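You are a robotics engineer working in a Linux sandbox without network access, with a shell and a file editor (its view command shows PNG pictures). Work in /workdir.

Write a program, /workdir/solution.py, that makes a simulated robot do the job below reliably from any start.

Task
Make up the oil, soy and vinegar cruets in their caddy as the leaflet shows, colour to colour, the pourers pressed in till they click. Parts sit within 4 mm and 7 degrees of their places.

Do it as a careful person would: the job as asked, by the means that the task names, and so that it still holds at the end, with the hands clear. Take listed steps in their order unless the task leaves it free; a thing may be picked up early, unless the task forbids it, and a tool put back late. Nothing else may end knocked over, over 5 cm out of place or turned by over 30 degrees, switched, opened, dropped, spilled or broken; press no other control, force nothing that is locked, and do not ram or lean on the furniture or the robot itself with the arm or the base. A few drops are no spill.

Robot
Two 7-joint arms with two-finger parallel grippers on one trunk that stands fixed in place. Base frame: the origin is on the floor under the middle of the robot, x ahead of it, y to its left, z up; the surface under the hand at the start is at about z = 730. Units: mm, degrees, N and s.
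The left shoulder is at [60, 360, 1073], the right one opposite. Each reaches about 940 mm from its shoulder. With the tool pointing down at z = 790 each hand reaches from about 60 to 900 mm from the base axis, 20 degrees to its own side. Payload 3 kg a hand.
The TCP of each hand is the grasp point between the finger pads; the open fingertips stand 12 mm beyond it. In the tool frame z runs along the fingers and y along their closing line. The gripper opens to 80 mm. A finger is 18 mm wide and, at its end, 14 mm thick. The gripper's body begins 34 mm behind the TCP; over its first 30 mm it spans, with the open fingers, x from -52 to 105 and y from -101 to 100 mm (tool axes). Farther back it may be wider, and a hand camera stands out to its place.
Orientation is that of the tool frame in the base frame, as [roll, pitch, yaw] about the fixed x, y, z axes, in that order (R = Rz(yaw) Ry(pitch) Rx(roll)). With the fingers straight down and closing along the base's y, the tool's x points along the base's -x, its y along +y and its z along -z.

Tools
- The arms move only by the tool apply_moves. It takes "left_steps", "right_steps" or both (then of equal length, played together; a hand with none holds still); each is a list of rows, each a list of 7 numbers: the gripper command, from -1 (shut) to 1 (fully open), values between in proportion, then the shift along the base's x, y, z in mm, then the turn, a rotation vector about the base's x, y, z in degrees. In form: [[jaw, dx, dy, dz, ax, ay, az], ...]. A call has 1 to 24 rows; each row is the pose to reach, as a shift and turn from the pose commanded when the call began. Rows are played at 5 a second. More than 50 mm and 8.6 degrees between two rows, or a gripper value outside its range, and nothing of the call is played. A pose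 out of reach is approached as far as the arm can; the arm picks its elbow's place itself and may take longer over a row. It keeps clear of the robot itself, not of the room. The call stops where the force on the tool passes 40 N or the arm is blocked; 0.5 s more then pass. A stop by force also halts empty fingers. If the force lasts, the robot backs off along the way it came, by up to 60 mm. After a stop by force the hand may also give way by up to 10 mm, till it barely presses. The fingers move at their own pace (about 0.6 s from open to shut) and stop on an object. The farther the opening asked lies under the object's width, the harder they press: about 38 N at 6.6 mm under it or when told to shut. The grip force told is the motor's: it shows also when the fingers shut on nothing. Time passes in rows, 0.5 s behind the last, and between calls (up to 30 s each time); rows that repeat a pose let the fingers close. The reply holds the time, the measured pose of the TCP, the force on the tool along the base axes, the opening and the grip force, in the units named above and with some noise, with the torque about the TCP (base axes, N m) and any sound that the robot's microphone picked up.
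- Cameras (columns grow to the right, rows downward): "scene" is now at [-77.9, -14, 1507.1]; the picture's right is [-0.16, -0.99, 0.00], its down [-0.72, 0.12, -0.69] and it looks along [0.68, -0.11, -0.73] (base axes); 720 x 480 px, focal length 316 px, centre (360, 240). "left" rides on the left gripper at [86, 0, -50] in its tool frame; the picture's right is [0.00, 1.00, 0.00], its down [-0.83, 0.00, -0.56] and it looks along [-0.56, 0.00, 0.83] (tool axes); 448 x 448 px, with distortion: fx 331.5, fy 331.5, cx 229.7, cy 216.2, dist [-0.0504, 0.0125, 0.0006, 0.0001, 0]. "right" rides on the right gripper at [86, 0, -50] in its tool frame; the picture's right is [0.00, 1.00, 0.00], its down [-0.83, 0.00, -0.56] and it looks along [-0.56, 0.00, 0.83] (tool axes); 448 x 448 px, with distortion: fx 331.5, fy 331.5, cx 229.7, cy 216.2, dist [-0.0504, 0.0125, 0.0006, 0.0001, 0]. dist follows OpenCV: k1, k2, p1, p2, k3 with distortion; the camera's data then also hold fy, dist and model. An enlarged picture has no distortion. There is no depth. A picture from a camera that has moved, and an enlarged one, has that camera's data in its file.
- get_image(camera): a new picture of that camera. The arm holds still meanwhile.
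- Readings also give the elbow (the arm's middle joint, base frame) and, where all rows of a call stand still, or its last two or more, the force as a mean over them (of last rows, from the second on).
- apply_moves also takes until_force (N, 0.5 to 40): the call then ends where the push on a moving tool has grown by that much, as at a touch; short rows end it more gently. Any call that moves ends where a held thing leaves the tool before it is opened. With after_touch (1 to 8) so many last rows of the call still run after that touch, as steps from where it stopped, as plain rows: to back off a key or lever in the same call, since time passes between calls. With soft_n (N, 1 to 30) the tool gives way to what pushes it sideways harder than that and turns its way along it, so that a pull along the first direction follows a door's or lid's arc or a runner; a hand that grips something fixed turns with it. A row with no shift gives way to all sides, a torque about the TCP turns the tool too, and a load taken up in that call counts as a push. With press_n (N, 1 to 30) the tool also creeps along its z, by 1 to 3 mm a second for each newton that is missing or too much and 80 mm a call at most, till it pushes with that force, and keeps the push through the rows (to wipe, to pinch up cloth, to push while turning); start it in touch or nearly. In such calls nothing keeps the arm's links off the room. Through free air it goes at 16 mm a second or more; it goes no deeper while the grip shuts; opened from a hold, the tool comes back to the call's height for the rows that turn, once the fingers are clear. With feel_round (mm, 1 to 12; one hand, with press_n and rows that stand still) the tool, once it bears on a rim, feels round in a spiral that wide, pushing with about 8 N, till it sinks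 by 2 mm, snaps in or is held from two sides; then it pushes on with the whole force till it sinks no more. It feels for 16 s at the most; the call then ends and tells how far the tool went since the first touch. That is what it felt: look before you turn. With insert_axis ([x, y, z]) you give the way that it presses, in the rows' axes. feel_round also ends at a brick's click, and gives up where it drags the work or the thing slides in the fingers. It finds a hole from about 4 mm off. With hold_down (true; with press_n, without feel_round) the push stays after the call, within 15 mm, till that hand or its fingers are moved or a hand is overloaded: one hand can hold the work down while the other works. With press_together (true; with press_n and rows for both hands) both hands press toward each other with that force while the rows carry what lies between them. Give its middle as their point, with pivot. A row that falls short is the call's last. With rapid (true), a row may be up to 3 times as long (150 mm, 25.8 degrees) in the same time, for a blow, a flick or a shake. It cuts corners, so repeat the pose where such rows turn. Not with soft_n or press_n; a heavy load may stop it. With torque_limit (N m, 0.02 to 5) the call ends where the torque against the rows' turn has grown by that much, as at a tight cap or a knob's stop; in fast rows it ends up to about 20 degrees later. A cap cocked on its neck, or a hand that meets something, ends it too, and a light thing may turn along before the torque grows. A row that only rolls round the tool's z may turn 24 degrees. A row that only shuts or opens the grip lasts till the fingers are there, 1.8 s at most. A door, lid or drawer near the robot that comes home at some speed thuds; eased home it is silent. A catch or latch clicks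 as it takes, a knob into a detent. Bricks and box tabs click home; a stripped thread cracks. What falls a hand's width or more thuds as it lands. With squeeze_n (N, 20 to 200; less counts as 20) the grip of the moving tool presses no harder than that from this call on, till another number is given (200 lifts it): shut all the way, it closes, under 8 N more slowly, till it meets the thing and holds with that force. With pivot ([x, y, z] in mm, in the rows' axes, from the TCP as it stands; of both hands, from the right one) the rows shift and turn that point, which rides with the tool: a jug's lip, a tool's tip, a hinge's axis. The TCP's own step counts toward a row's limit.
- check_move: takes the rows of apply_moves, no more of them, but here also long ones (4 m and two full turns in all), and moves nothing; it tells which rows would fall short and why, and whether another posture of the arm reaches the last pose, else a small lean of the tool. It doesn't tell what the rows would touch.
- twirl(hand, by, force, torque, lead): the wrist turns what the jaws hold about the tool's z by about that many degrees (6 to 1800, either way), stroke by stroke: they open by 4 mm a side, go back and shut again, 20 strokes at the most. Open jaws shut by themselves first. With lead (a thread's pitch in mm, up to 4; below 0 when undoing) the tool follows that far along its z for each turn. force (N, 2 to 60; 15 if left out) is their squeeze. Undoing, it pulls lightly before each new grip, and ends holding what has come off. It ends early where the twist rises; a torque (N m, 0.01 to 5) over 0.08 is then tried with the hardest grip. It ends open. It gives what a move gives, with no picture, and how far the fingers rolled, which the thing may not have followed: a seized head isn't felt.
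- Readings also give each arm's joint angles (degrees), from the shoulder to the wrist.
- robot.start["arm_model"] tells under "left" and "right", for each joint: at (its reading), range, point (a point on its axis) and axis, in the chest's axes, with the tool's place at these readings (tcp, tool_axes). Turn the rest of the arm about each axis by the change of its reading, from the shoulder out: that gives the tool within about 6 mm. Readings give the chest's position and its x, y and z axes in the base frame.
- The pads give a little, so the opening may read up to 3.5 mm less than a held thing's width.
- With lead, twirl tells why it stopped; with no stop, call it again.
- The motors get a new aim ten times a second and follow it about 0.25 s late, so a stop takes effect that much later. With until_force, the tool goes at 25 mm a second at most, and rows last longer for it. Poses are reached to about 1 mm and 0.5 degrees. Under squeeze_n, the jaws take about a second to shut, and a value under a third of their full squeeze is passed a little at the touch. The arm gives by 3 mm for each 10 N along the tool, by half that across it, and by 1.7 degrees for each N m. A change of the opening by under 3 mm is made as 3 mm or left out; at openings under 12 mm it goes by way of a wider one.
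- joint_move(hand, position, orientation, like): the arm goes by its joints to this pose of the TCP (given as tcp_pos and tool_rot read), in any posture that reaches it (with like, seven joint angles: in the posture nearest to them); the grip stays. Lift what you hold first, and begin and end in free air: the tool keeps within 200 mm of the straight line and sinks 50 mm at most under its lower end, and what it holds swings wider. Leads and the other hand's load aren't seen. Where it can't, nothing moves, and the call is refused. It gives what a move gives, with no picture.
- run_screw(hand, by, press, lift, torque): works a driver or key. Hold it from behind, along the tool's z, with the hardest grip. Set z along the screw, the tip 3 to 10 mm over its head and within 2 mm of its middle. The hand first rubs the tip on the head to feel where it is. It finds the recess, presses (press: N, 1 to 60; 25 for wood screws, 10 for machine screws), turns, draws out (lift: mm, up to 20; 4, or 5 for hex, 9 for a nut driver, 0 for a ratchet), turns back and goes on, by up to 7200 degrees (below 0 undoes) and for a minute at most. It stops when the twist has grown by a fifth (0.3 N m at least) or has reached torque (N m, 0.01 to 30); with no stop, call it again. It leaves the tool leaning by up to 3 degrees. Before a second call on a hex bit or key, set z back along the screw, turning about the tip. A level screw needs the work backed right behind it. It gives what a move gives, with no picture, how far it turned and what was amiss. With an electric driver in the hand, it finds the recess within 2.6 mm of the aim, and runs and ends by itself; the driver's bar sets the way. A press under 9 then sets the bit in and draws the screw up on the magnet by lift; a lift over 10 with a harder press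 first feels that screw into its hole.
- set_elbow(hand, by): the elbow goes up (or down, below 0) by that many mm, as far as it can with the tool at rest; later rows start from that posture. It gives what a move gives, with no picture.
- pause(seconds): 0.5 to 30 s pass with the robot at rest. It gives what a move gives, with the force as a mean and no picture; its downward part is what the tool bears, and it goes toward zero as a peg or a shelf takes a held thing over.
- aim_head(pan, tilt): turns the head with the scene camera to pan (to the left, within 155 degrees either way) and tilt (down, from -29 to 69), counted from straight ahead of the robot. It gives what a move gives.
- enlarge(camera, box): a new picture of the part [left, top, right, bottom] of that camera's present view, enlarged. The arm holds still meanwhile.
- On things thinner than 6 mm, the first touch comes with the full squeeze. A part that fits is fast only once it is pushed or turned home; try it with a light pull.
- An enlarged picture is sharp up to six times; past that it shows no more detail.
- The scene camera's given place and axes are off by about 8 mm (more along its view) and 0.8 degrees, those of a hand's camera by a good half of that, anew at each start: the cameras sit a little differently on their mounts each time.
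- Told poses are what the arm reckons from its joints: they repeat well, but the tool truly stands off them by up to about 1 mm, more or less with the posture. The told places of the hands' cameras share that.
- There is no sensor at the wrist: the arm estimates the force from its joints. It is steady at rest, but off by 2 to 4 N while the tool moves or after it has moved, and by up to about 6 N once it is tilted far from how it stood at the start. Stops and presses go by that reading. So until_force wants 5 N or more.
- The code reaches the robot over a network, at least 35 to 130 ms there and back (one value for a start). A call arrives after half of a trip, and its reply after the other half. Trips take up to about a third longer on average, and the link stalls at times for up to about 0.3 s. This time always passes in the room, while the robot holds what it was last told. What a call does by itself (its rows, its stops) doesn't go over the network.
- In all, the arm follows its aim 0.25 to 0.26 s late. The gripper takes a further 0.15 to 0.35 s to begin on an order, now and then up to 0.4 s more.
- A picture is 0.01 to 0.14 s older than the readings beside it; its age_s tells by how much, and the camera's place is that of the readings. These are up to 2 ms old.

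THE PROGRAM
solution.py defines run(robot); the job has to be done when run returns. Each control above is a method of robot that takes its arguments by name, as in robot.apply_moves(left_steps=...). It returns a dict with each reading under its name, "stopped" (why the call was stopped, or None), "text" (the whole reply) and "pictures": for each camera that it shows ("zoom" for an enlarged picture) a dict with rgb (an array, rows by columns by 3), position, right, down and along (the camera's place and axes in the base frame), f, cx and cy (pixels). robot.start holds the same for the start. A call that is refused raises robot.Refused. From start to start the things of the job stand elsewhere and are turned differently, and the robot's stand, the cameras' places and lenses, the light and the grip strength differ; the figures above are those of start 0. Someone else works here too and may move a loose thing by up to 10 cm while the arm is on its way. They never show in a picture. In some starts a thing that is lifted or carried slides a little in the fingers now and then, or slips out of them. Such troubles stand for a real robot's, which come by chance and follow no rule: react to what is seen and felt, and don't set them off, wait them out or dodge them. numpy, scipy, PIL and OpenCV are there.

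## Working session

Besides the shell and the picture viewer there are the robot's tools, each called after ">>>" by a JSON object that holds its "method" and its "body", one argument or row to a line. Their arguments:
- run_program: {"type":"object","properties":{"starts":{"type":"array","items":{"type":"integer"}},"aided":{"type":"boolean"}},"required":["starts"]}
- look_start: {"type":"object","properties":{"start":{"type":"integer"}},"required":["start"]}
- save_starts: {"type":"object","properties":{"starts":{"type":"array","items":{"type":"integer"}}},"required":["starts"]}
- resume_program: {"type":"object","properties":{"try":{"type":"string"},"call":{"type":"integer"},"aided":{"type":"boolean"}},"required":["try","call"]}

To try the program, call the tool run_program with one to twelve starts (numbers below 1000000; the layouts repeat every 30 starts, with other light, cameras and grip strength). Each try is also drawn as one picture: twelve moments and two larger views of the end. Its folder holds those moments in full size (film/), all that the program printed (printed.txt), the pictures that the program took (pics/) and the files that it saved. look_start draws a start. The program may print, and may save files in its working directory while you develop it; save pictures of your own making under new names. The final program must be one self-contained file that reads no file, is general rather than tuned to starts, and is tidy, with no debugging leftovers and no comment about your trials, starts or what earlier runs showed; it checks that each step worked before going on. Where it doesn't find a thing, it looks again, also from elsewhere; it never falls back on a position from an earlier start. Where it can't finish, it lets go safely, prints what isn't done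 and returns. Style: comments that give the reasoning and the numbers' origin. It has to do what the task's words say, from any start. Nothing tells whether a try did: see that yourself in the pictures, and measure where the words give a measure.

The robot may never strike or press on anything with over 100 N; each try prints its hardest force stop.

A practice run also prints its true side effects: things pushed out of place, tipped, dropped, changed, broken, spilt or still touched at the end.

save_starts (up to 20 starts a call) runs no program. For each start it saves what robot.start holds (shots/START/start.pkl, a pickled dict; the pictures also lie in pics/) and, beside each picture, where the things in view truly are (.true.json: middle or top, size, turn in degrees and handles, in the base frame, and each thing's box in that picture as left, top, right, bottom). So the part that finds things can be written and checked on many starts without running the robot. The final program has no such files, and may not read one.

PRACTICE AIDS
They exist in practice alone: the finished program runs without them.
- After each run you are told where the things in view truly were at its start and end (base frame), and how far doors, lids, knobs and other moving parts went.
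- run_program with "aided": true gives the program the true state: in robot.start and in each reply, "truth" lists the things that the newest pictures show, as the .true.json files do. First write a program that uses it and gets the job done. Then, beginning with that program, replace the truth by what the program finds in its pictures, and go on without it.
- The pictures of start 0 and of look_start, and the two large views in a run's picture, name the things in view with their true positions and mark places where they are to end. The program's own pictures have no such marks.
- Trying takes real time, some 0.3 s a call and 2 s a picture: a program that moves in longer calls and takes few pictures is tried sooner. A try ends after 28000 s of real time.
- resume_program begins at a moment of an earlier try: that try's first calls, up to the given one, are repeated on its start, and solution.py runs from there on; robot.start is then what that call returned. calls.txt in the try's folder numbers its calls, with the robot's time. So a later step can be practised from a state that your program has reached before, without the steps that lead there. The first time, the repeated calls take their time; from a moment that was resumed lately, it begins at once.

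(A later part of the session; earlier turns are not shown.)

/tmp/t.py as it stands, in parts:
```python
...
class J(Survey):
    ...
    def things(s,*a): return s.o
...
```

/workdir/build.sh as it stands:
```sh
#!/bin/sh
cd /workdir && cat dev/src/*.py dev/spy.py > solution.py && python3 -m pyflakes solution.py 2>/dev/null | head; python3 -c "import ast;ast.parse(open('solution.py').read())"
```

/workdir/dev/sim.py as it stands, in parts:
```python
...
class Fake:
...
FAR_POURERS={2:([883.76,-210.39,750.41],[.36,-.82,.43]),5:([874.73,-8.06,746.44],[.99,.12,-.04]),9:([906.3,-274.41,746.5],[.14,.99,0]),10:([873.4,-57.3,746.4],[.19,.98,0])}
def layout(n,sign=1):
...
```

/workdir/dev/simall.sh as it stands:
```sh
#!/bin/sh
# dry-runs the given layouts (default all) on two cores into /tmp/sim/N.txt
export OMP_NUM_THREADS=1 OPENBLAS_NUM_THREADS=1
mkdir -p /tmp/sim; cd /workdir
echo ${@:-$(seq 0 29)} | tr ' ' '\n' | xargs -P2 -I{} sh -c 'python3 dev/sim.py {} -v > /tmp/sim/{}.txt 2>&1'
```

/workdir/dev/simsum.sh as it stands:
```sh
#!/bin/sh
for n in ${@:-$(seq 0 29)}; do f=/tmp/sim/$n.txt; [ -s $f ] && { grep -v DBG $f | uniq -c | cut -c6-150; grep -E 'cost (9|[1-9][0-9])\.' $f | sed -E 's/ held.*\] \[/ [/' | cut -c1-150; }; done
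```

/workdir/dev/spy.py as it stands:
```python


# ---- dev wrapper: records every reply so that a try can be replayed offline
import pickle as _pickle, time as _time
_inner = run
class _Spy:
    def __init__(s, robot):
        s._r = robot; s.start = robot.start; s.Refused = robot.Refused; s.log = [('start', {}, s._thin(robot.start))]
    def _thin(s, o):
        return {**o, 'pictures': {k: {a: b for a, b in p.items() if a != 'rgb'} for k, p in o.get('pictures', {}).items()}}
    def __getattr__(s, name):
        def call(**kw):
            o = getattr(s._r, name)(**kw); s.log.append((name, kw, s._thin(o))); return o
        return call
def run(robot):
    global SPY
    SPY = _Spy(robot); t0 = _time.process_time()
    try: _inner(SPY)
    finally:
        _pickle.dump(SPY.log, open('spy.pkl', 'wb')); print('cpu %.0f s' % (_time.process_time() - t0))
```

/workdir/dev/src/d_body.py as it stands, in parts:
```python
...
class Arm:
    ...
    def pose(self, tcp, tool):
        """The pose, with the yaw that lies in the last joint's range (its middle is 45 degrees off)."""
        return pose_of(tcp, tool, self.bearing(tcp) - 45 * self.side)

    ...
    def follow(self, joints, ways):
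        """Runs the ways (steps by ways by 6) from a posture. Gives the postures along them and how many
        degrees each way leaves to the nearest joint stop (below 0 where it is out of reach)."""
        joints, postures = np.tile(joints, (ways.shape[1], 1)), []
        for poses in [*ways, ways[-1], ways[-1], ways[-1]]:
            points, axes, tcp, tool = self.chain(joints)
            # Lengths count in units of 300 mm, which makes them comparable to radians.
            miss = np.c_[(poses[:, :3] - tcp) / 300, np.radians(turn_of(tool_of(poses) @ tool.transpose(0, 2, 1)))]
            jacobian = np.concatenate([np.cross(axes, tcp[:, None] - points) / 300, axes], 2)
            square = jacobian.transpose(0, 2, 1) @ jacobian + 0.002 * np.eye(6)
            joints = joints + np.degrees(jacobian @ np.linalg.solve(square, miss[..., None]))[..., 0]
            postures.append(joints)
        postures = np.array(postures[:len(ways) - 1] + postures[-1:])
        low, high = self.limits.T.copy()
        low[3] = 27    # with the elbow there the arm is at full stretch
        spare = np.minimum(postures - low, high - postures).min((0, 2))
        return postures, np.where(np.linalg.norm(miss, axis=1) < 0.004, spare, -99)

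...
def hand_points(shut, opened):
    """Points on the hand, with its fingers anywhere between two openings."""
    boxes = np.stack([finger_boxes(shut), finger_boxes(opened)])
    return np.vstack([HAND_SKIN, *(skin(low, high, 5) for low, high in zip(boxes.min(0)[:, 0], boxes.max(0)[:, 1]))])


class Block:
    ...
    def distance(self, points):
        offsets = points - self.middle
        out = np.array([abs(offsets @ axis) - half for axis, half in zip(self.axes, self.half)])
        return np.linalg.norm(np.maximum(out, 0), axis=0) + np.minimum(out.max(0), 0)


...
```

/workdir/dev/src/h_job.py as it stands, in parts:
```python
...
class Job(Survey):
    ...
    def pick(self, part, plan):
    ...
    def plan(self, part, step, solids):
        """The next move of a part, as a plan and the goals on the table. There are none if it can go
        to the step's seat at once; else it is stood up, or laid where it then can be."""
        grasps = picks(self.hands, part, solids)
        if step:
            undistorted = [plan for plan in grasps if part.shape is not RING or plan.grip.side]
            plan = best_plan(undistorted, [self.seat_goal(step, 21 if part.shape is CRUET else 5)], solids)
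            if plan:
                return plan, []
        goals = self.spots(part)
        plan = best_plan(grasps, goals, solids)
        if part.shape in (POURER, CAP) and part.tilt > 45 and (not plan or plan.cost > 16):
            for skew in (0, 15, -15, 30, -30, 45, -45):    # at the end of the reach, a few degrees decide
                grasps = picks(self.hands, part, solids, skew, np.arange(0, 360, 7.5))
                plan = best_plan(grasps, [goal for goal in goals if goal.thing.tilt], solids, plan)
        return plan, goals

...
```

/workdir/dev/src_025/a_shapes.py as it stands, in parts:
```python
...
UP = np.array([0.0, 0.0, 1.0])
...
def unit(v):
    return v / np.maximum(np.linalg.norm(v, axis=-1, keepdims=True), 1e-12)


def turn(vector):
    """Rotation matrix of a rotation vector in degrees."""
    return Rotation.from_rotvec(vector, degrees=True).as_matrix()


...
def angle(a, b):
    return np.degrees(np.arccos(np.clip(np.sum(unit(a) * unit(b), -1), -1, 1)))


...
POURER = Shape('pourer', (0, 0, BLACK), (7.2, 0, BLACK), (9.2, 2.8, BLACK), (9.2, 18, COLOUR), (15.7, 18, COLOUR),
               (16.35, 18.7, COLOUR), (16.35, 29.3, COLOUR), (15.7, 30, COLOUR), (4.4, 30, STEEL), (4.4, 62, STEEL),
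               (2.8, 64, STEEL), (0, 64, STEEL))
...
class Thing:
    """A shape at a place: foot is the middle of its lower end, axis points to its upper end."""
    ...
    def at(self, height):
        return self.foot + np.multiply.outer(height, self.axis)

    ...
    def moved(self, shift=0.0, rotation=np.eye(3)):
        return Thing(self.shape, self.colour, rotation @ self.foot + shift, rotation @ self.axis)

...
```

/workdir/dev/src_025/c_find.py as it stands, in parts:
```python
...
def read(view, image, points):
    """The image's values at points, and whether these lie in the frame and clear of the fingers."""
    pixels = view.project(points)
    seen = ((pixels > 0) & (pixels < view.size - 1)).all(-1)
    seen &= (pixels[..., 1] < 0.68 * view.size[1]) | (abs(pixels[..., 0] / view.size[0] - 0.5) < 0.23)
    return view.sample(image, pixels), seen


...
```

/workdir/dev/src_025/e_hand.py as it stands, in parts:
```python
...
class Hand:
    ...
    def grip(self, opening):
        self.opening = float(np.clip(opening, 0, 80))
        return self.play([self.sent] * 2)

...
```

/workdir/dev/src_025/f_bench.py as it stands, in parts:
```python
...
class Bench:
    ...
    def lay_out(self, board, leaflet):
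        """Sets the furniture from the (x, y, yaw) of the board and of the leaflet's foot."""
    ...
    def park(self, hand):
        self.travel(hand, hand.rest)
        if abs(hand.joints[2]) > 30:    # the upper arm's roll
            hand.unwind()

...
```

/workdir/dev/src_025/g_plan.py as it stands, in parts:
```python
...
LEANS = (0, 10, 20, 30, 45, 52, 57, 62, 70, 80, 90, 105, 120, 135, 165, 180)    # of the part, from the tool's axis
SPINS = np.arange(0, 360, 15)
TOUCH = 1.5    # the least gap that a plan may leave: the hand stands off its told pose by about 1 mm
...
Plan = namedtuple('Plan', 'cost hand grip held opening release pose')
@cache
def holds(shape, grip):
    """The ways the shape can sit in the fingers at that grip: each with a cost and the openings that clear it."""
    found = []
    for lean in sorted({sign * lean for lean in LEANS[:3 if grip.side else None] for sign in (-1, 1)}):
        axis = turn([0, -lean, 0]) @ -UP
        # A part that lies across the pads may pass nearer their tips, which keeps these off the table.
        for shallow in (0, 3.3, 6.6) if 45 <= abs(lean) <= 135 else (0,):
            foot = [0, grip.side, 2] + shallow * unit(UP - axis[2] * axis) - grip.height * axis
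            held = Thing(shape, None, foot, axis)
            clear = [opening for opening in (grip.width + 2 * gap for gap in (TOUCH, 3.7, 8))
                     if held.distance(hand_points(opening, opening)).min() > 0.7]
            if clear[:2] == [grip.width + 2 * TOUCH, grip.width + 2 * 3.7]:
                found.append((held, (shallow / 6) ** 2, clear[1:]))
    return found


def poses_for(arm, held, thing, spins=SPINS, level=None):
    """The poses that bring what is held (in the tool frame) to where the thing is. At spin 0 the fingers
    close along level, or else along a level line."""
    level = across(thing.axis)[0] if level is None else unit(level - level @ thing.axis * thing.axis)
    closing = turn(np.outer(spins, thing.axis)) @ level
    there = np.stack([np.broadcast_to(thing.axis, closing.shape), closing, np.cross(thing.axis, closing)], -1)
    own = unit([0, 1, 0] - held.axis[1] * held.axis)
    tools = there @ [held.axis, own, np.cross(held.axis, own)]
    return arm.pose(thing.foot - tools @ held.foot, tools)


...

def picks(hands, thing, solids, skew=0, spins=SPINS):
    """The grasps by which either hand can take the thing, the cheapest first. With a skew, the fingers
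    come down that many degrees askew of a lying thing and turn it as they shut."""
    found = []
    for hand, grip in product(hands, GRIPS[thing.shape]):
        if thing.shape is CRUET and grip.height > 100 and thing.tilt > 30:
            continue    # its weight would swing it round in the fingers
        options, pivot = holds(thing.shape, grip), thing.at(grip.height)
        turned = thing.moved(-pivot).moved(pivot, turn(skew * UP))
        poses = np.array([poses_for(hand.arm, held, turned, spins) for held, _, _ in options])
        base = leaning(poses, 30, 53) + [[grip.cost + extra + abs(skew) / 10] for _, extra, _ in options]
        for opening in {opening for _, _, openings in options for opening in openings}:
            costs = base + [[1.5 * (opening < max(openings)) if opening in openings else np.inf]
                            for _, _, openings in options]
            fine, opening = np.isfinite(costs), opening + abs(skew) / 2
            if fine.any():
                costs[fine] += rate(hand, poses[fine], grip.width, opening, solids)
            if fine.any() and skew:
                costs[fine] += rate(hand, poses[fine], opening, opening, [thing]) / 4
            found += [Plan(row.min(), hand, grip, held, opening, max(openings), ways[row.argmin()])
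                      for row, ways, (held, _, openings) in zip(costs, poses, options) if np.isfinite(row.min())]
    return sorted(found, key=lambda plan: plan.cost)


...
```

```bash
cd /workdir; export OMP_NUM_THREADS=1 OPENBLAS_NUM_THREADS=1; python3 - <<'E'
p='dev/src/g_plan.py'; s=open(p).read()
old=s[s.index('@cache\ndef holds'):s.index('def poses_for')]
new='''@cache
def holds(shape, grip, fine):
    """The ways the shape can sit in the fingers at that grip: each with a cost and the openings that clear it."""
    found, leans = [], range(45, 136, 5) if fine else LEANS[:3 if grip.side else None]
    for lean in sorted({sign * lean for lean in leans for sign in (-1, 1)}):
        axis = turn([0, -lean, 0]) @ -UP
        # A part that lies across the pads may pass nearer their tips, which keeps these off the table.
        # They still reach 3.4 mm past its axis: with their edges at 6.6, with their corners at 9.
        shallows = [0, 3.3, 6.6] + [9] * (fine and abs(abs(lean) - 90) >= 20) if 45 <= abs(lean) <= 135 else [0]
        for shallow in shallows:
            foot = [0, grip.side, 2] + shallow * unit(UP - axis[2] * axis) - grip.height * axis
            held = Thing(shape, None, foot, axis)
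            clear = [opening for opening in (grip.width + 2 * gap for gap in (TOUCH, 3.7, 8))
                     if held.distance(hand_points(opening, opening)).min() > 0.7]
            if clear[:2] == [grip.width + 2 * TOUCH, grip.width + 2 * 3.7]:
                found.append((held, (shallow / 6) ** 2 + 3 * (shallow > 7), clear[1:]))
    return found


'''
s=s.replace(old,new)
s=s.replace("def picks(hands, thing, solids, skew=0, spins=SPINS):","def picks(hands, thing, solids, skew=0, fine=False):")
s=s.replace('''come down that many degrees askew of a lying thing and turn it as they shut."""
    found = []
''','''come down that many degrees askew of a lying thing and turn it as they shut. Fine goes in steps of 5 degrees."""
    found, spins = [], np.arange(0, 360, 5) if fine else SPINS
''')
s=s.replace("holds(thing.shape, grip), thing.at","holds(thing.shape, grip, fine), thing.at")
old=s[s.index("            fine, opening = np.isfinite(costs)"):s.index("            found += [Plan(")]
new=old.replace("fine","able")
s=s.replace(old,new)
open(p,'w').write(s)
p='dev/src/h_job.py'; s=open(p).read()
s=s.replace("picks(self.hands, part, solids, skew, np.arange(0, 360, 7.5))","picks(self.hands, part, solids, skew, fine=True)")
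open(p,'w').write(s)
p='dev/src/d_body.py'; s=open(p).read()
s=s.replace("""        low[3] = 27    # with the elbow there the arm is at full stretch
        spare = np.minimum(postures - low, high - postures).min((0, 2))
""","""        low[3] = 27    # the arm's full stretch; unlike the other joints, the elbow's bend is foreseen well
        spare = np.minimum((postures - low) * [1, 1, 1, 2, 1, 1, 1], high - postures).min((0, 2))
""")
open(p,'w').write(s)
E
cat > /tmp/p5.py <<'E'
import sys
src=open('/workdir/dev/sim.py').read().split("if __name__")[0]; exec(src)
FAR_POURERS[23]=([865.92,-23.66,746.35],[-.51,-.86,0])
for n in map(int,sys.argv[1:]):
    R=Fake(n); J=R.job=Job(R); wells,board,leaf,parts,hasL=layout(n)
    J.wells=wells; J.parts=parts; J.lay_out(board,leaf)
    for h in J.hands: J.park(h)
    part0=[p for p in parts if p.shape is POURER and p.colour=='red'][0]; parts.remove(part0)
    for dx in (-3,0,3,6,9,13):
        part=part0.moved(np.array([dx,0,0.])); t=time.process_time()
        plan=J.plan(part,None,J.blocks+J.things())[0]
        print(n,dx,plan and (round(float(plan.cost),1),plan.hand.side,plan.grip.height,round(angle(plan.held.axis,-UP)),round(plan.opening),plan.pose.round().tolist(),round(float(plan.held.at(plan.grip.height)[2]),1)),round(time.process_time()-t),flush=True)
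E
timeout 570 python3 /tmp/p5.py 5 23 9 > /tmp/o5.txt & timeout 570 python3 /tmp/p5.py 10 2 > /tmp/o10.txt; wait; cat /tmp/o5.txt /tmp/o10.txt | tr -d "'" | cut -c1-200
```

```text
5 -3 (19.9, right, 24, 125, 40, [863.0, -9.0, 755.0, 4.0, -32.0, 187.0], 7.4) 13
5 0 (22.3, right, 24, 130, 40, [866.0, -9.0, 755.0, 5.0, -37.0, 187.0], 7.1) 13
5 3 (21.6, right, 2, 125, 34, [847.0, -13.0, 756.0, 13.0, -32.0, 4.0], 7.4) 13
5 6 (21.0, right, 2, 125, 34, [850.0, -12.0, 756.0, 8.0, -32.0, 5.0], 7.4) 12
5 9 (19.1, right, 2, 120, 34, [853.0, -12.0, 756.0, 3.0, -28.0, 187.0], 7.7) 12
5 13 (19.0, right, 2, 125, 34, [857.0, -12.0, 756.0, 4.0, -32.0, 187.0], 7.4) 12
23 -3 (21.6, right, 24, 55, 71, [866.0, -17.0, 755.0, 9.0, -34.0, 194.0], 7.4) 14
23 0 (20.9, right, 32, 60, 71, [865.0, -24.0, 755.0, 7.0, -29.0, 14.0], 7.7) 14
23 3 (21.4, right, 32, 55, 71, [868.0, -24.0, 755.0, 9.0, -34.0, 194.0], 7.4) 14
23 6 (21.5, right, 32, 55, 71, [871.0, -24.0, 755.0, 9.0, -34.0, 194.0], 7.4) 13
23 9 (21.1, right, 32, 55, 64, [874.0, -24.0, 755.0, 17.0, -31.0, 209.0], 7.4) 13
23 13 (20.8, right, 58, 60, 40, [865.0, -47.0, 755.0, 15.0, -26.0, 29.0], 7.7) 13
9 -3 (16.9, right, 43, 85, 25, [902.0, -263.0, 755.0, -8.0, -19.0, 81.0], 8.6) 13
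9 0 (18.5, right, 58, 90, 25, [907.0, -248.0, 755.0, -3.0, -20.0, -98.0], 8.6) 13
9 3 (20.7, right, 58, 95, 25, [910.0, -248.0, 755.0, 2.0, -20.0, -97.0], 8.6) 13
9 6 (30.6, right, 58, 70, 31, [912.0, -249.0, 757.0, -12.0, -25.0, -72.0], 10.5) 14
9 9 (31.5, right, 58, 70, 31, [915.0, -249.0, 757.0, -12.0, -25.0, -72.0], 10.5) 14
9 13 None 13
10 -3 (22.3, right, 52, 120, 24, [872.0, -38.0, 754.0, 21.0, -25.0, 68.0], 7.7) 13
10 0 (23.2, right, 43, 110, 25, [872.0, -46.0, 757.0, 16.0, -23.0, 83.0], 10.5) 13
10 3 (23.9, right, 46, 120, 32, [876.0, -43.0, 757.0, 21.0, -25.0, 68.0], 9.8) 13
10 6 (24.2, right, 2, 105, 26, [871.0, -87.0, 755.0, 12.0, -17.0, 81.0], 8.4) 12
10 9 (22.6, right, 2, 100, 26, [874.0, -87.0, 754.0, 6.0, -21.0, 81.0], 8.5) 12
10 13 (24.3, right, 2, 105, 26, [878.0, -87.0, 754.0, 11.0, -22.0, -98.0], 8.4) 12
2 -3 (15.2, right, 43, 90, 25, [883.0, -218.0, 760.0, -17.0, -24.0, -63.0], 5.3) 1
2 0 (15.3, right, 43, 90, 25, [886.0, -218.0, 760.0, -17.0, -24.0, 117.0], 5.3) 0
2 3 (15.4, right, 43, 90, 25, [889.0, -218.0, 760.0, -17.0, -24.0, -63.0], 5.3) 0
2 6 (15.5, right, 43, 90, 25, [892.0, -218.0, 760.0, -17.0, -24.0, -63.0], 5.3) 0
2 9 (15.8, right, 43, 90, 25, [893.0, -217.0, 763.0, -17.0, -24.0, -63.0], 8.6) 0
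2 13 (16.4, right, 43, 90, 25, [897.0, -217.0, 762.0, -14.0, -29.0, -62.0], 8.6) 19
```

```bash
cd /workdir; export OMP_NUM_THREADS=1 OPENBLAS_NUM_THREADS=1; diff -r dev/src_025 dev/src | grep -c '^[<>]'; grep -n "fine" dev/src/g_plan.py | cut -c1-140
timeout 560 dev/simall.sh 5 10 12 23; dev/simsum.sh 5 10 12 23 | cut -c1-140
```

```text
60
27:def holds(shape, grip, fine):
29:    found, leans = [], range(45, 136, 5) if fine else LEANS[:3 if grip.side else None]
34:        shallows = [0, 3.3, 6.6] + [9] * (fine and abs(abs(lean) - 90) >= 20) if 45 <= abs(lean) <= 135 else [0]
66:    fine = np.flatnonzero(lowest > TABLE + TOUCH)
67:    if len(fine):
68:        postures, spare = hand.postures(poses[fine])
69:        fine, postures, spare = (values[spare > 8] for values in (fine, postures, spare))
70:    if len(fine):
71:        room = hand_gaps(hand.arm, poses[fine], postures, width, opening, solids)
72:        twist = abs(poses[fine, 5] - hand.arm.bearing(poses[fine])) + abs(hand.arm.bearing(poses[fine]))
74:        costs[fine] = np.where(room.min(1) < TOUCH, np.inf, (np.maximum(9 - room, 0) ** 2).sum(1) / 18 +
94:    fine = costs < limit
95:    if fine.any():
96:        costs[fine] += rate(plan.hand, poses[fine], plan.grip.width, plan.release, solids)
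101:def picks(hands, thing, solids, skew=0, fine=False):
104:    found, spins = [], np.arange(0, 360, 5) if fine else SPINS
108:        options, pivot = holds(thing.shape, grip, fine), thing.at(grip.height)
 1 start 5: parts 12 placed 12 moves 17 {'move': 347, 'unwind': 9} spare 12 cpu 88 leaflet False
    DBG red pourer: move right cost 23.1 (2, 18.4, 3.5, 0, 0) 34.4 lean 115 [844.56 -11.72 758.48   2.73 -22.54 186.91]
 1 start 10: parts 12 placed 12 moves 17 {'move': 345, 'unwind': 4} spare 7 cpu 91 leaflet False
    DBG red pourer: move right cost 22.5 (43, 8.8, 0, 0, 0) 24.8 lean 110 [871.71 -46.46 756.62  16.38 -22.7  -97.41]
    DBG green pourer: move right cost 12.4 (8, 18.4, 3, 0, 0) 34.4 lean 90 [ 642.1  -330.42  763.65    0.      0.     34.  ]
 1 start 12: parts 12 placed 12 moves 17 {'move': 354, 'unwind': 4} spare -99 cpu 50 leaflet False
 1       LIMIT right [-99.] [438. -80. 998.   0.   0.  30.] [-69.59  24.77 108.08 137.6  -29.36  54.35  28.34]
    DBG black cap: move left cost 17.7 (15, 17, 0.6, 14.4, 0) 33.0 lean 70 [861.82 107.99 746.95   1.05 -19.97   3.  ]
    DBG black cap: move left cost 9.6 (25, 17, 0.4, 14.4, 0) 33.0 lean 57 [ 388.   -170.59  746.75   33.     -0.   -270.  ]
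 1 start 23: parts 12 placed 12 moves 17 {'move': 346, 'unwind': 4} spare 8 cpu 256 leaflet True
    DBG red pourer: move right cost 21.7 (32, 32.7, 2, 0, 0) 71.2 lean 60 [865.03 -24.26 754.68   7.76 -28.98  15.  ]
    DBG blue pourer: move right cost 16.3 (24, 32.7, 2, 0, 0) 71.2 lean 90 [ 821.88 -477.    763.65   -0.     -0.    -16.  ]
```

```bash
cd /workdir; ./build.sh; rm -rf dev/src_026; cp -r dev/src dev/src_026; python3 -c "import ast;ast.parse(open('solution.py').read())"
```

```text
(no output)
```

>>> {"method": "run_program", "body": {
  "starts": [35,40,13,15,16,17,18,19,21,24,25,27]
}}

```text
start 35: the program ran to its end; ended at 1264 s after 612 calls; force stops 1, the hardest at 40 N; side effects: none; picture: runs/026_start35/film.png
truly, at the start (base frame, mm): oil cruet middle [728.0, 426.0, 812.0], turned -90.0 degrees; drip ring middle [536.0, -148.0, 748.0], turned -23.0 degrees; dust cap middle [774.0, -27.0, 757.0], turned -35.0 degrees; soy cruet middle [782.0, 282.0, 812.0], turned -106.0 degrees; drip ring middle [580.0, -363.0, 748.0], turned -31.0 degrees; dust cap middle [819.0, -244.0, 757.0], turned -90.0 degrees; vinegar cruet middle [555.0, 189.0, 812.0], turned 123.0 degrees; drip ring middle [511.0, -373.0, 744.0], turned 13.0 degrees; dust cap middle [720.0, -241.0, 757.0], turned 83.0 degrees; pourer middle [875.0, -8.0, 746.0], turned -68.0 degrees; pourer middle [669.0, -222.0, 758.0], turned -28.0 degrees; pourer middle [649.0, -329.0, 759.0], turned 136.0 degrees; bottle caddy middle [653.0, 30.0, 762.0], turned -90.0 degrees; long bamboo board middle [673.0, 30.0, 745.0], turned -90.0 degrees
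truly, at the end (base frame, mm): oil cruet middle [653.0, 117.0, 826.0], turned -105.0 degrees; drip ring middle [653.0, 117.0, 882.0], turned -8.0 degrees; dust cap middle [654.0, 117.0, 933.0], turned 100.0 degrees; soy cruet middle [654.0, 30.0, 826.0], turned -136.0 degrees; drip ring middle [654.0, 29.0, 882.0], turned 8.0 degrees; dust cap middle [654.0, -58.0, 933.0], turned -75.0 degrees; vinegar cruet middle [654.0, -58.0, 826.0], turned 107.0 degrees; drip ring middle [653.0, -57.0, 882.0], turned 59.0 degrees; dust cap middle [654.0, 31.0, 933.0], turned 106.0 degrees; pourer middle [653.0, 117.0, 911.0], turned 61.0 degrees; pourer middle [654.0, 30.0, 911.0], turned 49.0 degrees; pourer middle [654.0, -58.0, 911.0], turned 71.0 degrees; green tray middle [423.0, -735.0, 745.0], turned -90.0 degrees
 -0.22 -0.  ]
  DBG width 14.8 5.9 17
  DBG put [439.4   0.  730. ] [0. 0. 1.] [439.84   0.44 754.11 -14.26  14.29  44.93] False [ 0.46 -0.04 -0.41]
  DBG flip 0.95 0.03 0.59 [-0. -0.  1.] 0.96 0.01 0.10 [ 0. -0. -1.]
  DBG inspect black cap 0.98 [439.66  -1.05 745.5 ] [-0. -0.  1.] moved [ 0.26 -1.05 -0.  ]
DBG black cap: seat left cost 0.7 (22, 17, 0, 14.4, 0) 33.0 lean 0 [439.66  -1.05 754.     0.    -0.   -45.  ]
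  DBG hover 0.98 [-0.23 -0.03 -0.02]
  DBG width 15.5 5.4 17
Setback: the left hand did not get where it was sent (stopped in row 2 (left hand): the held thing left the tool; the commanded pose is now the measured one)
  DBG gauge 0.75 [-0.1  -0.13  8.63] 0.0
  DBG put [439.4 -80.  730. ] [0. 0. 1.] [439.47 -79.89 762.25   0.02   0.01 -45.  ] False [ 0.03  0.09 -0.75]
  DBG flip 0.98 0.02 0.29 [ 0. -0.  1.] 0.98 0.02 0.07 [ 0.  0. -1.]
  DBG inspect black cap 1.00 [439.99 -79.29 745.5 ] [ 0. -0.  1.] moved [ 0.59  0.71 -0.  ]
DBG black cap: seat left cost 0.7 (22, 17, 0, 14.4, 0) 33.0 lean 0 [439.99 -79.29 754.     0.01   0.   -45.  ]
  DBG hover 0.98 [-1.2  -0.24  0.  ]
  DBG width 15.1 3.9 17
  DBG gauge 0.85 [0.   0.11 0.09] 0.0
  DBG gauge 0.73 [-0.   -0.28  0.02] 0.0
  DBG aim 0.60 [-0.2  -0.29  0.04]
  DBG spread 1.1 3.8 height 58.1
  DBG press 14 0.1 None
  DBG after 0.90 [ 0.18 -0.53  0.65] tilt 0.9
  DBG flip 0.97 0.02 0.73 [-0. -0.  1.] 0.97 0.01 0.17 [ 0.  0. -1.]
  DBG inspect black cap 0.99 [ 721.72 -241.68  757.5 ] [-0. -0.  1.] moved [ 0.5  -1.48  0.  ]
DBG black cap: seat right cost 1.8 (22, 17, 0, 14.4, 0) 33.0 lean 0 [ 721.72 -241.68  766.      0.     -0.     -0.  ]
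  DBG hover 0.99 [-0.97 -0.3  -0.03]
  DBG width 15.5 3.1 17
  DBG gauge 0.65 [-0.02 -0.52 -0.03] 0.0
  DBG gauge 0.82 [ 0.01 -0.05  0.14] 0.0
  DBG aim 0.66 [ 0.86 -0.37  0.04]
  DBG spread 0.7 4.1 height 59.5
  DBG press 14 0.6 None
  DBG after 0.93 [0.32 0.26 0.69] tilt 1.0
  DBG flip 0.98 0.02 0.60 [-0. -0.  1.] 0.98 0.01 0.16 [ 0. -0. -1.]
  DBG inspect black cap 1.00 [ 820.33 -244.29  757.5 ] [-0. -0.  1.] moved [-0.59 -1.19 -0.  ]
DBG black cap: seat right cost 0.2 (22, 17, 0, 14.4, 0) 33.0 lean 0 [ 820.33 -244.29  766.      0.01   -0.     15.  ]
  DBG hover 0.95 [-0.62 -1.16 -0.08]
  DBG width 15.1 5.0 17
  DBG gauge 0.53 [-0.1  -0.28 -0.39] 0.0
  DBG gauge 0.77 [ 0.03 -0.16  0.2 ] 0.0
  DBG aim 0.58 [ 1.48 -0.38  0.04]
  DBG spread 1.1 4.6 height 62.1
  DBG press 14 17.7 None
  DBG press 22 0.7 None
  DBG after 1.00 [ 0.45 -0.12  1.02] tilt 1.0
cpu 265 s

start 40: the program ran to its end; ended at 1382 s after 778 calls; force stops 0; side effects: none; picture: runs/026_start40/film.png
truly, at the start (base frame, mm): oil cruet middle [695.0, 293.0, 812.0], turned -164.0 degrees; drip ring middle [556.0, -108.0, 748.0], turned 150.0 degrees; dust cap middle [796.0, -197.0, 757.0], turned -10.0 degrees; soy cruet middle [755.0, 194.0, 812.0], turned 153.0 degrees; drip ring middle [510.0, -327.0, 748.0], turned 99.0 degrees; dust cap middle [740.0, -331.0, 757.0], turned -98.0 degrees; vinegar cruet middle [513.0, 54.0, 812.0], turned 103.0 degrees; drip ring middle [580.0, -441.0, 748.0], turned 29.0 degrees; dust cap middle [746.0, -385.0, 757.0], turned 173.0 degrees; pourer middle [873.0, -56.0, 746.0], turned -101.0 degrees; pourer middle [662.0, -317.0, 758.0], turned -146.0 degrees; pourer middle [757.0, -446.0, 758.0], turned -3.0 degrees; bottle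 caddy middle [653.0, -70.0, 762.0], turned -90.0 degrees; long bamboo board middle [673.0, -70.0, 745.0], turned -90.0 degrees; cruet leaflet middle [943.0, -370.0, 863.0], turned -90.0 degrees
truly, at the end (base frame, mm): oil cruet middle [654.0, 19.0, 826.0], turned 165.0 degrees; drip ring middle [654.0, 20.0, 882.0], turned 150.0 degrees; dust cap middle [653.0, -157.0, 933.0], turned 2.0 degrees; soy cruet middle [653.0, -69.0, 826.0], turned 138.0 degrees; drip ring middle [652.0, -69.0, 882.0], turned 136.0 degrees; dust cap middle [654.0, 19.0, 933.0], turned -72.0 degrees; vinegar cruet middle [653.0, -158.0, 826.0], turned 72.0 degrees; drip ring middle [652.0, -158.0, 882.0], turned 56.0 degrees; dust cap middle [653.0, -68.0, 933.0], turned -159.0 degrees; pourer middle [654.0, 19.0, 911.0], turned 174.0 degrees; pourer middle [653.0, -69.0, 911.0], turned 72.0 degrees; pourer middle [653.0, -158.0, 911.0], turned 142.0 degrees; green tray middle [423.0, -835.0, 745.0], turned -90.0 degrees
BG gauge 1.00 [-0.01  0.04  0.12] 0.0
  DBG put [438.99 -80.   730.  ] [0. 0. 1.] [438.96 -79.83 754.06  -5.     8.68  29.92] False [ 0.24  0.33 -0.06]
  DBG flip 0.98 0.02 0.79 [ 0. -0.  1.] 0.98 0.01 0.15 [ 0.  0. -1.]
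  DBG inspect black cap 1.00 [438.96 -79.68 745.5 ] [ 0. -0.  1.] moved [-0.03  0.32  0.  ]
DBG black cap: seat left cost 0.7 (22, 17, 0, 14.4, 0) 33.0 lean 0 [438.96 -79.68 754.     0.     0.   -45.  ]
  DBG hover 0.97 [0.46 0.45 0.03]
  DBG width 15.4 4.3 17
  DBG gauge 0.88 [0.01 0.4  0.06] 0.0
Setback: the black cap has slipped out of the fingers
  DBG flip 0.99 0.02 0.46 [ 0. -0.  1.] 0.99 0.02 0.09 [ 0. -0. -1.]
  DBG inspect black cap 1.02 [ 740.6  -330.56  757.49] [ 0. -0.  1.] moved [-0.05 -0.53 -0.  ]
  DBG found black cap 0.33 [ 936. -108.  750.] tilt 90
DBG black cap: seat right cost 0.3 (22, 17, 0, 14.4, 0) 33.0 lean 0 [ 740.6  -330.56  765.99    0.      0.      0.  ]
  DBG hover 0.99 [-0.49 -0.52 -0.04]
  DBG width 15.1 5.4 17
  DBG gauge 0.83 [-0.06 -0.13 -0.17] 0.0
  DBG gauge 0.82 [-0.04 -0.22 -0.12] 0.0
  DBG aim 0.61 [-0.3  -0.47  0.04]
  DBG spread 1.4 4.4 height 59.0
  DBG press 14 0.4 None
  DBG after 0.94 [ 0.43 -0.14  0.7 ] tilt 1.3
  DBG flip 1.00 0.03 0.67 [ 0. -0.  1.] 1.00 0.02 0.17 [ 0. -0. -1.]
  DBG inspect black cap 1.03 [ 746.52 -384.54  757.5 ] [ 0. -0.  1.] moved [-0.18 -0.43  0.01]
  DBG found black cap 0.36 [ 812. -475.  746.] tilt 90
DBG black cap: seat right cost 0.2 (22, 17, 0, 14.4, 0) 33.0 lean 0 [ 746.52 -384.54  766.      0.      0.      0.  ]
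  DBG hover 1.00 [-0.21 -0.32 -0.04]
  DBG width 15.4 4.5 17
  DBG gauge 0.58 [-0.07 -0.25 -0.29] 0.0
  DBG gauge 0.85 [ 0.01 -0.21  0.14] 0.0
  DBG aim 0.65 [-0.79 -0.21  0.04]
  DBG spread 1.1 6.3 height 59.2
  DBG press 14 16.9 None
  DBG press 22 -0.0 None
  DBG after 0.88 [0.28 0.28 0.84] tilt 1.2
  DBG found black cap 0.45 [ 682. -196.  750.] tilt 90
  DBG found black cap 0.91 [542. -32. 758.] tilt 0
  DBG flip 0.99 0.02 0.87 [ 0. -0.  1.] 0.99 0.02 0.18 [ 0.  0. -1.]
  DBG inspect black cap 1.00 [541.59 -32.78 757.5 ] [ 0. -0.  1.] moved [-0.76 -0.49  0.  ]
DBG black cap: seat right cost 0.3 (22, 17, 0, 14.4, 0) 33.0 lean 0 [541.59 -32.78 766.     0.     0.    30.  ]
  DBG hover 0.99 [ 0.09 -0.58  0.01]
  DBG width 15.4 3.7 17
  DBG gauge 0.71 [-0.05 -0.41 -0.2 ] 0.0
  DBG gauge 0.74 [-0.02  0.09 -0.01] 0.0
  DBG aim 0.58 [-0.71  0.01  0.04]
  DBG spread 1.1 6.2 height 58.1
  DBG press 14 0.7 None
  DBG after 0.80 [0.28 0.04 0.86] tilt 0.8
cpu 187 s

start 13: the program ran to its end; ended at 1090 s after 591 calls; force stops 0; side effects: none; picture: runs/026_start13/film.png
truly, at the start (base frame, mm): oil cruet middle [809.0, 61.0, 812.0], turned -121.0 degrees; drip ring middle [555.0, -404.0, 748.0], turned 118.0 degrees; dust cap middle [760.0, -234.0, 757.0], turned 27.0 degrees; soy cruet middle [668.0, 27.0, 812.0], turned 27.0 degrees; drip ring middle [509.0, -557.0, 748.0], turned 53.0 degrees; dust cap middle [798.0, -605.0, 757.0], turned 156.0 degrees; vinegar cruet middle [570.0, 34.0, 812.0], turned -114.0 degrees; drip ring middle [582.0, -528.0, 748.0], turned 25.0 degrees; dust cap middle [674.0, -585.0, 757.0], turned -12.0 degrees; pourer middle [775.0, -133.0, 758.0], turned -54.0 degrees; pourer middle [646.0, -414.0,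 758.0], turned -179.0 degrees; pourer middle [787.0, -457.0, 758.0], turned -171.0 degrees; bottle caddy middle [653.0, -220.0, 762.0], turned -90.0 degrees; long bamboo board middle [673.0, -220.0, 745.0], turned -90.0 degrees
truly, at the end (base frame, mm): oil cruet middle [653.0, -131.0, 826.0], turned -153.0 degrees; drip ring middle [653.0, -132.0, 882.0], turned 132.0 degrees; dust cap middle [653.0, -131.0, 933.0], turned 38.0 degrees; soy cruet middle [654.0, -219.0, 826.0], turned 13.0 degrees; drip ring middle [653.0, -219.0, 882.0], turned 102.0 degrees; dust cap middle [654.0, -308.0, 933.0], turned -172.0 degrees; vinegar cruet middle [654.0, -308.0, 826.0], turned -159.0 degrees; drip ring middle [654.0, -308.0, 882.0], turned 40.0 degrees; dust cap middle [654.0, -219.0, 933.0], turned -23.0 degrees; pourer middle [653.0, -131.0, 911.0], turned 39.0 degrees; pourer middle [654.0, -219.0, 911.0], turned 151.0 degrees; pourer middle [654.0, -308.0, 911.0], turned -109.0 degrees
ht cost 1.8 (22, 17, 0, 14.4, 0) 33.0 lean 20 [ 760.92 -232.42  765.88   -5.18   19.32   15.  ]
  DBG hover 0.94 [ 0.16 -0.05  0.06]
  DBG width 15.2 5.2 17
  DBG put [ 438.54 -240.    730.  ] [0. 0. 1.] [ 439.49 -239.75  753.84   -5.09   19.44   14.67] False [-0.29  0.15 -0.14]
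  DBG flip 0.98 0.02 0.89 [ 0. -0.  1.] 0.98 0.03 0.23 [ 0. -0. -1.]
  DBG inspect black cap 1.00 [ 437.8  -239.12  745.51] [ 0. -0.  1.] moved [-0.74  0.88  0.01]
DBG black cap: seat left cost 0.7 (22, 17, 0, 14.4, 0) 33.0 lean 0 [ 437.8  -239.12  754.01    0.      0.    -60.  ]
  DBG hover 0.99 [ 0.27 -0.01  0.08]
  DBG width 15.2 5.8 17
  DBG gauge 0.71 [-0.04  0.25 -0.18] 0.0
  DBG gauge 0.55 [-0.05 -0.03 -0.22] 0.0
  DBG aim 0.57 [-0.21  0.01  0.04]
  DBG spread 1.4 6.1 height 59.8
  DBG press 14 17.5 None
  DBG press 22 0.3 None
  DBG after 0.98 [ 0.1  -0.31  1.11] tilt 1.0
  DBG flip 0.77 0.03 0.66 [0. 0. 1.] 0.76 0.03 0.15 [ 0.  0. -1.]
  DBG inspect black cap 0.80 [ 674.59 -583.46  757.5 ] [0. 0. 1.] moved [-0.7  -0.18 -0.  ]
DBG black cap: move right cost 4.8 (25, 17, 0.4, 14.4, 0) 33.0 lean 20 [ 675.18 -583.12  768.88  -10.     17.32   30.  ]
  DBG hover 0.64 [0.14 0.23 0.02]
  DBG width 15.5 4.7 17
  DBG put [ 438.54 -240.    730.  ] [0. 0. 1.] [ 439.55 -239.73  757.38   -5.1    19.34   14.77] True [0.35 0.43 0.02]
  DBG flip 0.98 0.02 0.56 [ 0. -0.  1.] 0.98 0.03 0.10 [ 0. -0. -1.]
  DBG inspect black cap 1.00 [ 438.11 -239.04  745.5 ] [ 0. -0.  1.] moved [-0.43  0.96  0.  ]
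DBG black cap: seat right cost 2.8 (22, 17, 0, 14.4, 0) 33.0 lean 0 [ 438.11 -239.04  754.      0.      0.     15.  ]
  DBG hover 0.99 [-0.38  0.06  0.07]
  DBG width 15.5 5.2 17
  DBG gauge 0.84 [-0.08  0.35 -0.32] 0.0
  DBG gauge 0.88 [-0.05 -0.15 -0.19] 0.0
  DBG aim 0.67 [ 0.05 -0.33  0.04]
  DBG spread 1.1 8.3 height 59.7
  DBG press 14 17.2 None
  DBG press 22 0.3 None
  DBG after 0.83 [0.3  0.33 1.02] tilt 0.9
  DBG flip 0.94 0.02 0.83 [-0. -0.  1.] 0.94 0.02 0.17 [ 0. -0. -1.]
  DBG inspect black cap 0.96 [ 798.53 -603.07  757.5 ] [-0. -0.  1.] moved [-1.74  0.83  0.  ]
DBG black cap: seat right cost 0.2 (22, 17, 0, 14.4, 0) 33.0 lean 0 [ 798.53 -603.07  766.      0.     -0.    -30.  ]
  DBG hover 0.87 [-0.25 -0.04  0.03]
  DBG width 15.2 5.9 17
  DBG gauge 0.76 [-0.03  0.55 -0.06] 0.0
  DBG gauge 0.66 [-0.09 -0.33 -0.36] 0.0
  DBG aim 0.60 [0.81 0.15 0.03]
  DBG spread 1.4 5.3 height 59.8
  DBG press 14 16.7 None
  DBG press 22 0.2 None
  DBG after 0.84 [0.15 0.76 0.69] tilt 0.1
cpu 289 s

start 15: the program ran to its end; ended at 985 s after 576 calls; force stops 0; side effects: none; picture: runs/026_start15/film.png
truly, at the start (base frame, mm): oil cruet middle [800.0, 312.0, 812.0], turned 5.0 degrees; drip ring middle [518.0, -229.0, 748.0], turned 87.0 degrees; dust cap middle [820.0, 73.0, 757.0], turned -165.0 degrees; soy cruet middle [690.0, 245.0, 812.0], turned 138.0 degrees; drip ring middle [429.0, -498.0, 736.0], turned -148.0 degrees; dust cap middle [738.0, -317.0, 757.0], turned 11.0 degrees; vinegar cruet middle [534.0, -41.0, 812.0], turned 53.0 degrees; drip ring middle [526.0, -359.0, 748.0], turned 83.0 degrees; dust cap middle [819.0, -428.0, 757.0], turned -38.0 degrees; pourer middle [748.0, -124.0, 758.0], turned 87.0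 degrees; pourer middle [767.0, -367.0, 758.0], turned -12.0 degrees; pourer middle [657.0, -433.0, 758.0], turned 85.0 degrees; bottle caddy middle [653.0, -70.0, 762.0], turned -90.0 degrees; long bamboo board middle [673.0, -70.0, 745.0], turned -90.0 degrees; cruet leaflet middle [943.0, -370.0, 863.0], turned -90.0 degrees
truly, at the end (base frame, mm): oil cruet middle [654.0, 18.0, 826.0], turned -25.0 degrees; drip ring middle [653.0, 18.0, 882.0], turned 99.0 degrees; dust cap middle [654.0, 18.0, 933.0], turned 153.0 degrees; soy cruet middle [653.0, -70.0, 826.0], turned 123.0 degrees; drip ring middle [653.0, -70.0, 882.0], turned -129.0 degrees; dust cap middle [653.0, -69.0, 933.0], turned 43.0 degrees; vinegar cruet middle [652.0, -157.0, 826.0], turned 38.0 degrees; drip ring middle [652.0, -157.0, 882.0], turned 100.0 degrees; dust cap middle [653.0, -157.0, 933.0], turned -16.0 degrees; pourer middle [654.0, 18.0, 911.0], turned 51.0 degrees; pourer middle [653.0, -70.0, 911.0], turned 136.0 degrees; pourer middle [652.0, -157.0, 911.0], turned 120.0 degrees; green tray middle [423.0, -835.0, 745.0], turned -90.0 degrees
truly, parts that move: third window handle turns from 0 (shut) to 90 (open) degrees: 0 at the start, 0 to 0 on the way, 0 at the end
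3   1.09 775.01   0.    -0.01  45.  ]
  DBG hover 0.81 [-0.05 -0.51  0.05]
  DBG width 9.0 32.5 8.8
  DBG gauge 0.92 [-0.01  0.82 -0.24] 0.1
  DBG gauge 0.84 [-0.    0.31  0.75] 0.1
  DBG aim 0.75 [-0.33  0.1   0.  ]
  DBG in (0, 0) False height 123.5
  DBG press 14 0.6 None
  DBG press 22 -0.6 snap
  DBG after 0.63 [-0.52 -0.34  0.5 ] tilt 0.6
  DBG flip 0.94 0.02 0.90 [-0. -0.  1.] 0.94 0.02 0.23 [ 0.  0. -1.]
  DBG inspect black cap 0.95 [819.62  74.66 757.5 ] [-0. -0.  1.] moved [ 0.24 -0.   -0.  ]
DBG black cap: move left cost 2.9 (22, 17, 0, 14.4, 0) 33.0 lean 20 [819.44  75.32 765.88 -19.32  -5.18 -75.  ]
  DBG hover 1.00 [ 0.05 -0.09  0.03]
  DBG width 15.6 3.8 17
  DBG put [436.57 -80.   730.  ] [0. 0. 1.] [ 436.65  -79.92  754.07  -14.3    14.27 -134.93] False [ 0.25  0.22 -0.27]
  DBG flip 0.93 0.01 0.56 [ 0. -0.  1.] 0.93 0.02 0.12 [ 0. -0. -1.]
  DBG inspect black cap 0.94 [433.63 -79.81 745.51] [ 0. -0.  1.] moved [-2.94  0.19  0.01]
DBG black cap: seat left cost 0.8 (22, 17, 0, 14.4, 0) 33.0 lean 0 [433.63 -79.81 754.01   0.     0.01 -45.  ]
  DBG hover 0.98 [1.7  0.29 0.04]
  DBG width 15.6 4.0 17
  DBG gauge 0.81 [0.03 0.46 0.27] 0.0
  DBG gauge 0.60 [-0.03 -0.09 -0.1 ] 0.0
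  DBG aim 0.61 [ 1.13 -0.39  0.04]
  DBG spread 1.2 3.2 height 59.4
  DBG press 14 19.3 None
  DBG press 22 0.3 None
  DBG after 0.87 [ 0.25 -0.4   0.64] tilt 1.3
  DBG flip 0.97 0.03 0.69 [ 0. -0.  1.] 0.97 0.02 0.13 [ 0. -0. -1.]
  DBG inspect black cap 1.00 [ 736.53 -314.42  757.51] [ 0. -0.  1.] moved [0.8  0.08 0.01]
DBG black cap: seat right cost 0.2 (22, 17, 0, 14.4, 0) 33.0 lean 0 [ 736.53 -314.42  766.01    0.      0.      0.  ]
  DBG hover 0.99 [-0.17 -0.36  0.07]
  DBG width 15.2 4.4 17
  DBG gauge 0.81 [-0.01  0.88  0.01] 0.0
  DBG gauge 0.51 [-0.08 -0.42 -0.43] 0.0
  DBG aim 0.66 [-2.17 -0.16  0.03]
  DBG spread 1.2 2.9 height 57.8
  DBG press 14 0.2 None
  DBG after 0.85 [0.08 0.34 1.19] tilt 0.8
  DBG flip 0.89 0.03 0.42 [ 0. -0.  1.] 0.89 0.02 0.10 [ 0. -0. -1.]
  DBG inspect black cap 0.92 [ 817.72 -425.04  757.5 ] [ 0. -0.  1.] moved [1.04 0.43 0.  ]
DBG black cap: seat right cost 0.2 (22, 17, 0, 14.4, 0) 33.0 lean 0 [ 817.72 -425.04  766.      0.01    0.01    0.  ]
  DBG hover 0.88 [-0.18 -0.32  0.06]
  DBG width 15.2 4.2 17
  DBG gauge 0.65 [-0.06  0.83 -0.29] 0.0
  DBG gauge 0.52 [-0.04  0.06 -0.18] 0.0
  DBG aim 0.58 [-0.56  0.04  0.03]
  DBG spread 1.2 3.5 height 57.7
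  DBG press 14 0.2 None
  DBG after 0.80 [ 0.21 -0.01  0.88] tilt 0.6
cpu 212 s

start 16: the program ran to its end; ended at 937 s after 547 calls; force stops 1, the hardest at 40 N; side effects: none; picture: runs/026_start16/film.png
truly, at the start (base frame, mm): oil cruet middle [769.0, 256.0, 812.0], turned 155.0 degrees; drip ring middle [498.0, -58.0, 746.0], turned 76.0 degrees; dust cap middle [788.0, -82.0, 757.0], turned 8.0 degrees; soy cruet middle [683.0, 305.0, 812.0], turned 176.0 degrees; drip ring middle [572.0, -385.0, 748.0], turned 2.0 degrees; dust cap middle [751.0, -254.0, 757.0], turned -137.0 degrees; vinegar cruet middle [578.0, 289.0, 812.0], turned 100.0 degrees; drip ring middle [509.0, -427.0, 743.0], turned 56.0 degrees; dust cap middle [695.0, -413.0, 757.0], turned -35.0 degrees; pourer middle [794.0, -149.0, 758.0], turned -87.0 degrees; pourer middle [646.0, -333.0, 758.0], turned 80.0 degrees; pourer middle [737.0, -360.0, 758.0], turned -16.0 degrees; bottle caddy middle [653.0, -20.0, 762.0], turned -90.0 degrees; long bamboo board middle [673.0, -20.0, 745.0], turned -90.0 degrees; cruet leaflet middle [947.0, -311.0, 863.0], turned -90.0 degrees
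truly, at the end (base frame, mm): oil cruet middle [653.0, 69.0, 826.0], turned 139.0 degrees; drip ring middle [653.0, 68.0, 882.0], turned -58.0 degrees; dust cap middle [653.0, 68.0, 933.0], turned 117.0 degrees; soy cruet middle [653.0, -20.0, 826.0], turned 146.0 degrees; drip ring middle [653.0, -20.0, 882.0], turned 26.0 degrees; dust cap middle [653.0, -19.0, 933.0], turned -122.0 degrees; vinegar cruet middle [653.0, -107.0, 826.0], turned 70.0 degrees; drip ring middle [653.0, -108.0, 882.0], turned -15.0 degrees; dust cap middle [654.0, -107.0, 933.0], turned 56.0 degrees; pourer middle [653.0, 69.0, 911.0], turned -64.0 degrees; pourer middle [653.0, -20.0, 911.0], turned 127.0 degrees; pourer middle [653.0, -107.0, 911.0], turned 111.0 degrees; green tray middle [423.0, -785.0, 745.0], turned -90.0 degrees
8, 0, 0, 0) 24.8 lean 0 [ 438.82 -158.22  775.     -0.     -0.    -60.  ]
  DBG hover 0.76 [0.97 0.24 0.07]
  DBG width 9.2 26.1 8.8
  DBG gauge 0.93 [-0.02  0.18 -0.65] 0.1
  DBG gauge 0.92 [-0.01  0.3   0.31] 0.1
  DBG aim 0.69 [-0.33  0.37  0.  ]
  DBG in (0, 0) False height 124.3
  DBG press 14 0.3 snap
  DBG after 0.61 [-0.43  0.34  0.55] tilt 1.0
  DBG flip 0.95 0.02 0.85 [-0. -0.  1.] 0.95 0.02 0.22 [ 0.  0. -1.]
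  DBG inspect black cap 0.97 [788.06 -80.71 757.51] [-0. -0.  1.] moved [-1.71 -0.15  0.03]
DBG black cap: move right cost 2.6 (22, 17, 0, 14.4, 0) 33.0 lean 20 [788.4  -81.3  765.89  17.32  10.   -60.  ]
  DBG hover 0.85 [0.28 0.19 0.04]
  DBG width 15.9 3.5 17
  DBG put [438.89 -80.   730.  ] [0. 0. 1.] [439.43 -79.69 754.35  -9.96  17.34  29.87] False [ 0.57  0.19 -0.05]
  DBG flip 0.94 0.02 0.66 [-0. -0.  1.] 0.94 0.01 0.11 [ 0. -0. -1.]
  DBG inspect black cap 0.95 [440.07 -79.11 745.5 ] [-0. -0.  1.] moved [ 1.18  0.89 -0.  ]
DBG black cap: seat left cost 0.8 (22, 17, 0, 14.4, 0) 33.0 lean 0 [440.07 -79.11 754.     0.    -0.   -45.  ]
  DBG hover 0.95 [ 0.87 -0.43  0.03]
  DBG width 15.5 3.8 17
  DBG gauge 0.85 [-0.04  0.4  -0.05] 0.0
  DBG gauge 0.59 [0.03 0.23 0.12] 0.0
  DBG aim 0.58 [-0.51  0.45  0.04]
  DBG spread 0.8 4.3 height 57.6
  DBG press 14 0.7 None
  DBG after 0.80 [ 0.19 -0.4   0.6 ] tilt 1.1
  DBG flip 0.95 0.01 0.36 [ 0. -0.  1.] 0.95 0.01 0.07 [ 0. -0. -1.]
  DBG inspect black cap 0.96 [ 751.1  -252.38  757.49] [ 0. -0.  1.] moved [-0.8  1.1 -0. ]
DBG black cap: seat right cost 0.2 (22, 17, 0, 14.4, 0) 33.0 lean 0 [ 751.1  -252.39  765.99    0.      0.     15.  ]
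  DBG hover 0.98 [-0.51 -0.19 -0.  ]
  DBG width 16.3 3.4 17
  DBG gauge 0.76 [-0.    1.15  0.08] 0.0
  DBG gauge 0.72 [-0.02 -0.32 -0.04] 0.0
  DBG aim 0.64 [-1.72 -0.37  0.03]
  DBG spread 1.5 3.6 height 59.1
  DBG press 14 20.2 None
  DBG press 22 1.2 None
  DBG after 0.76 [0.12 0.55 0.65] tilt 1.2
  DBG flip 0.76 0.03 0.33 [ 0. -0.  1.] 0.76 0.02 0.07 [ 0. -0. -1.]
  DBG inspect black cap 0.79 [ 695.3  -411.39  757.49] [ 0. -0.  1.] moved [-0.49  1.29 -0.  ]
DBG black cap: seat right cost 0.5 (22, 17, 0, 14.4, 0) 33.0 lean 0 [ 695.3  -411.39  765.99    0.      0.    -60.  ]
  DBG hover 0.86 [-0.01  0.53 -0.03]
  DBG width 15.5 4.2 17
  DBG gauge 0.84 [0.04 0.43 0.34] 0.0
  DBG gauge 0.55 [-0.05 -0.09 -0.19] 0.0
  DBG aim 0.61 [-1.85 -0.32  0.04]
  DBG spread 0.8 4.8 height 61.7
  DBG press 14 1.0 None
  DBG after 0.78 [0.47 0.42 1.48] tilt 1.8
cpu 175 s

start 17: the program ran to its end; ended at 979 s after 565 calls; force stops 0; side effects: none; picture: runs/026_start17/film.png
truly, at the start (base frame, mm): oil cruet middle [711.0, 279.0, 812.0], turned 159.0 degrees; drip ring middle [612.0, -356.0, 748.0], turned 121.0 degrees; dust cap middle [748.0, -142.0, 757.0], turned -40.0 degrees; soy cruet middle [836.0, 143.0, 812.0], turned 146.0 degrees; drip ring middle [584.0, -540.0, 742.0], turned 89.0 degrees; dust cap middle [792.0, -509.0, 757.0], turned 39.0 degrees; vinegar cruet middle [604.0, 136.0, 812.0], turned -126.0 degrees; drip ring middle [561.0, -435.0, 748.0], turned -127.0 degrees; dust cap middle [735.0, -372.0, 757.0], turned 154.0 degrees; pourer middle [790.0, -82.0, 759.0], turned 27.0 degrees; pourer middle [681.0, -351.0, 759.0], turned 102.0 degrees; pourer middle [675.0, -519.0, 759.0], turned -142.0 degrees; bottle caddy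 middle [653.0, -120.0, 762.0], turned -90.0 degrees; long bamboo board middle [673.0, -120.0, 745.0], turned -90.0 degrees
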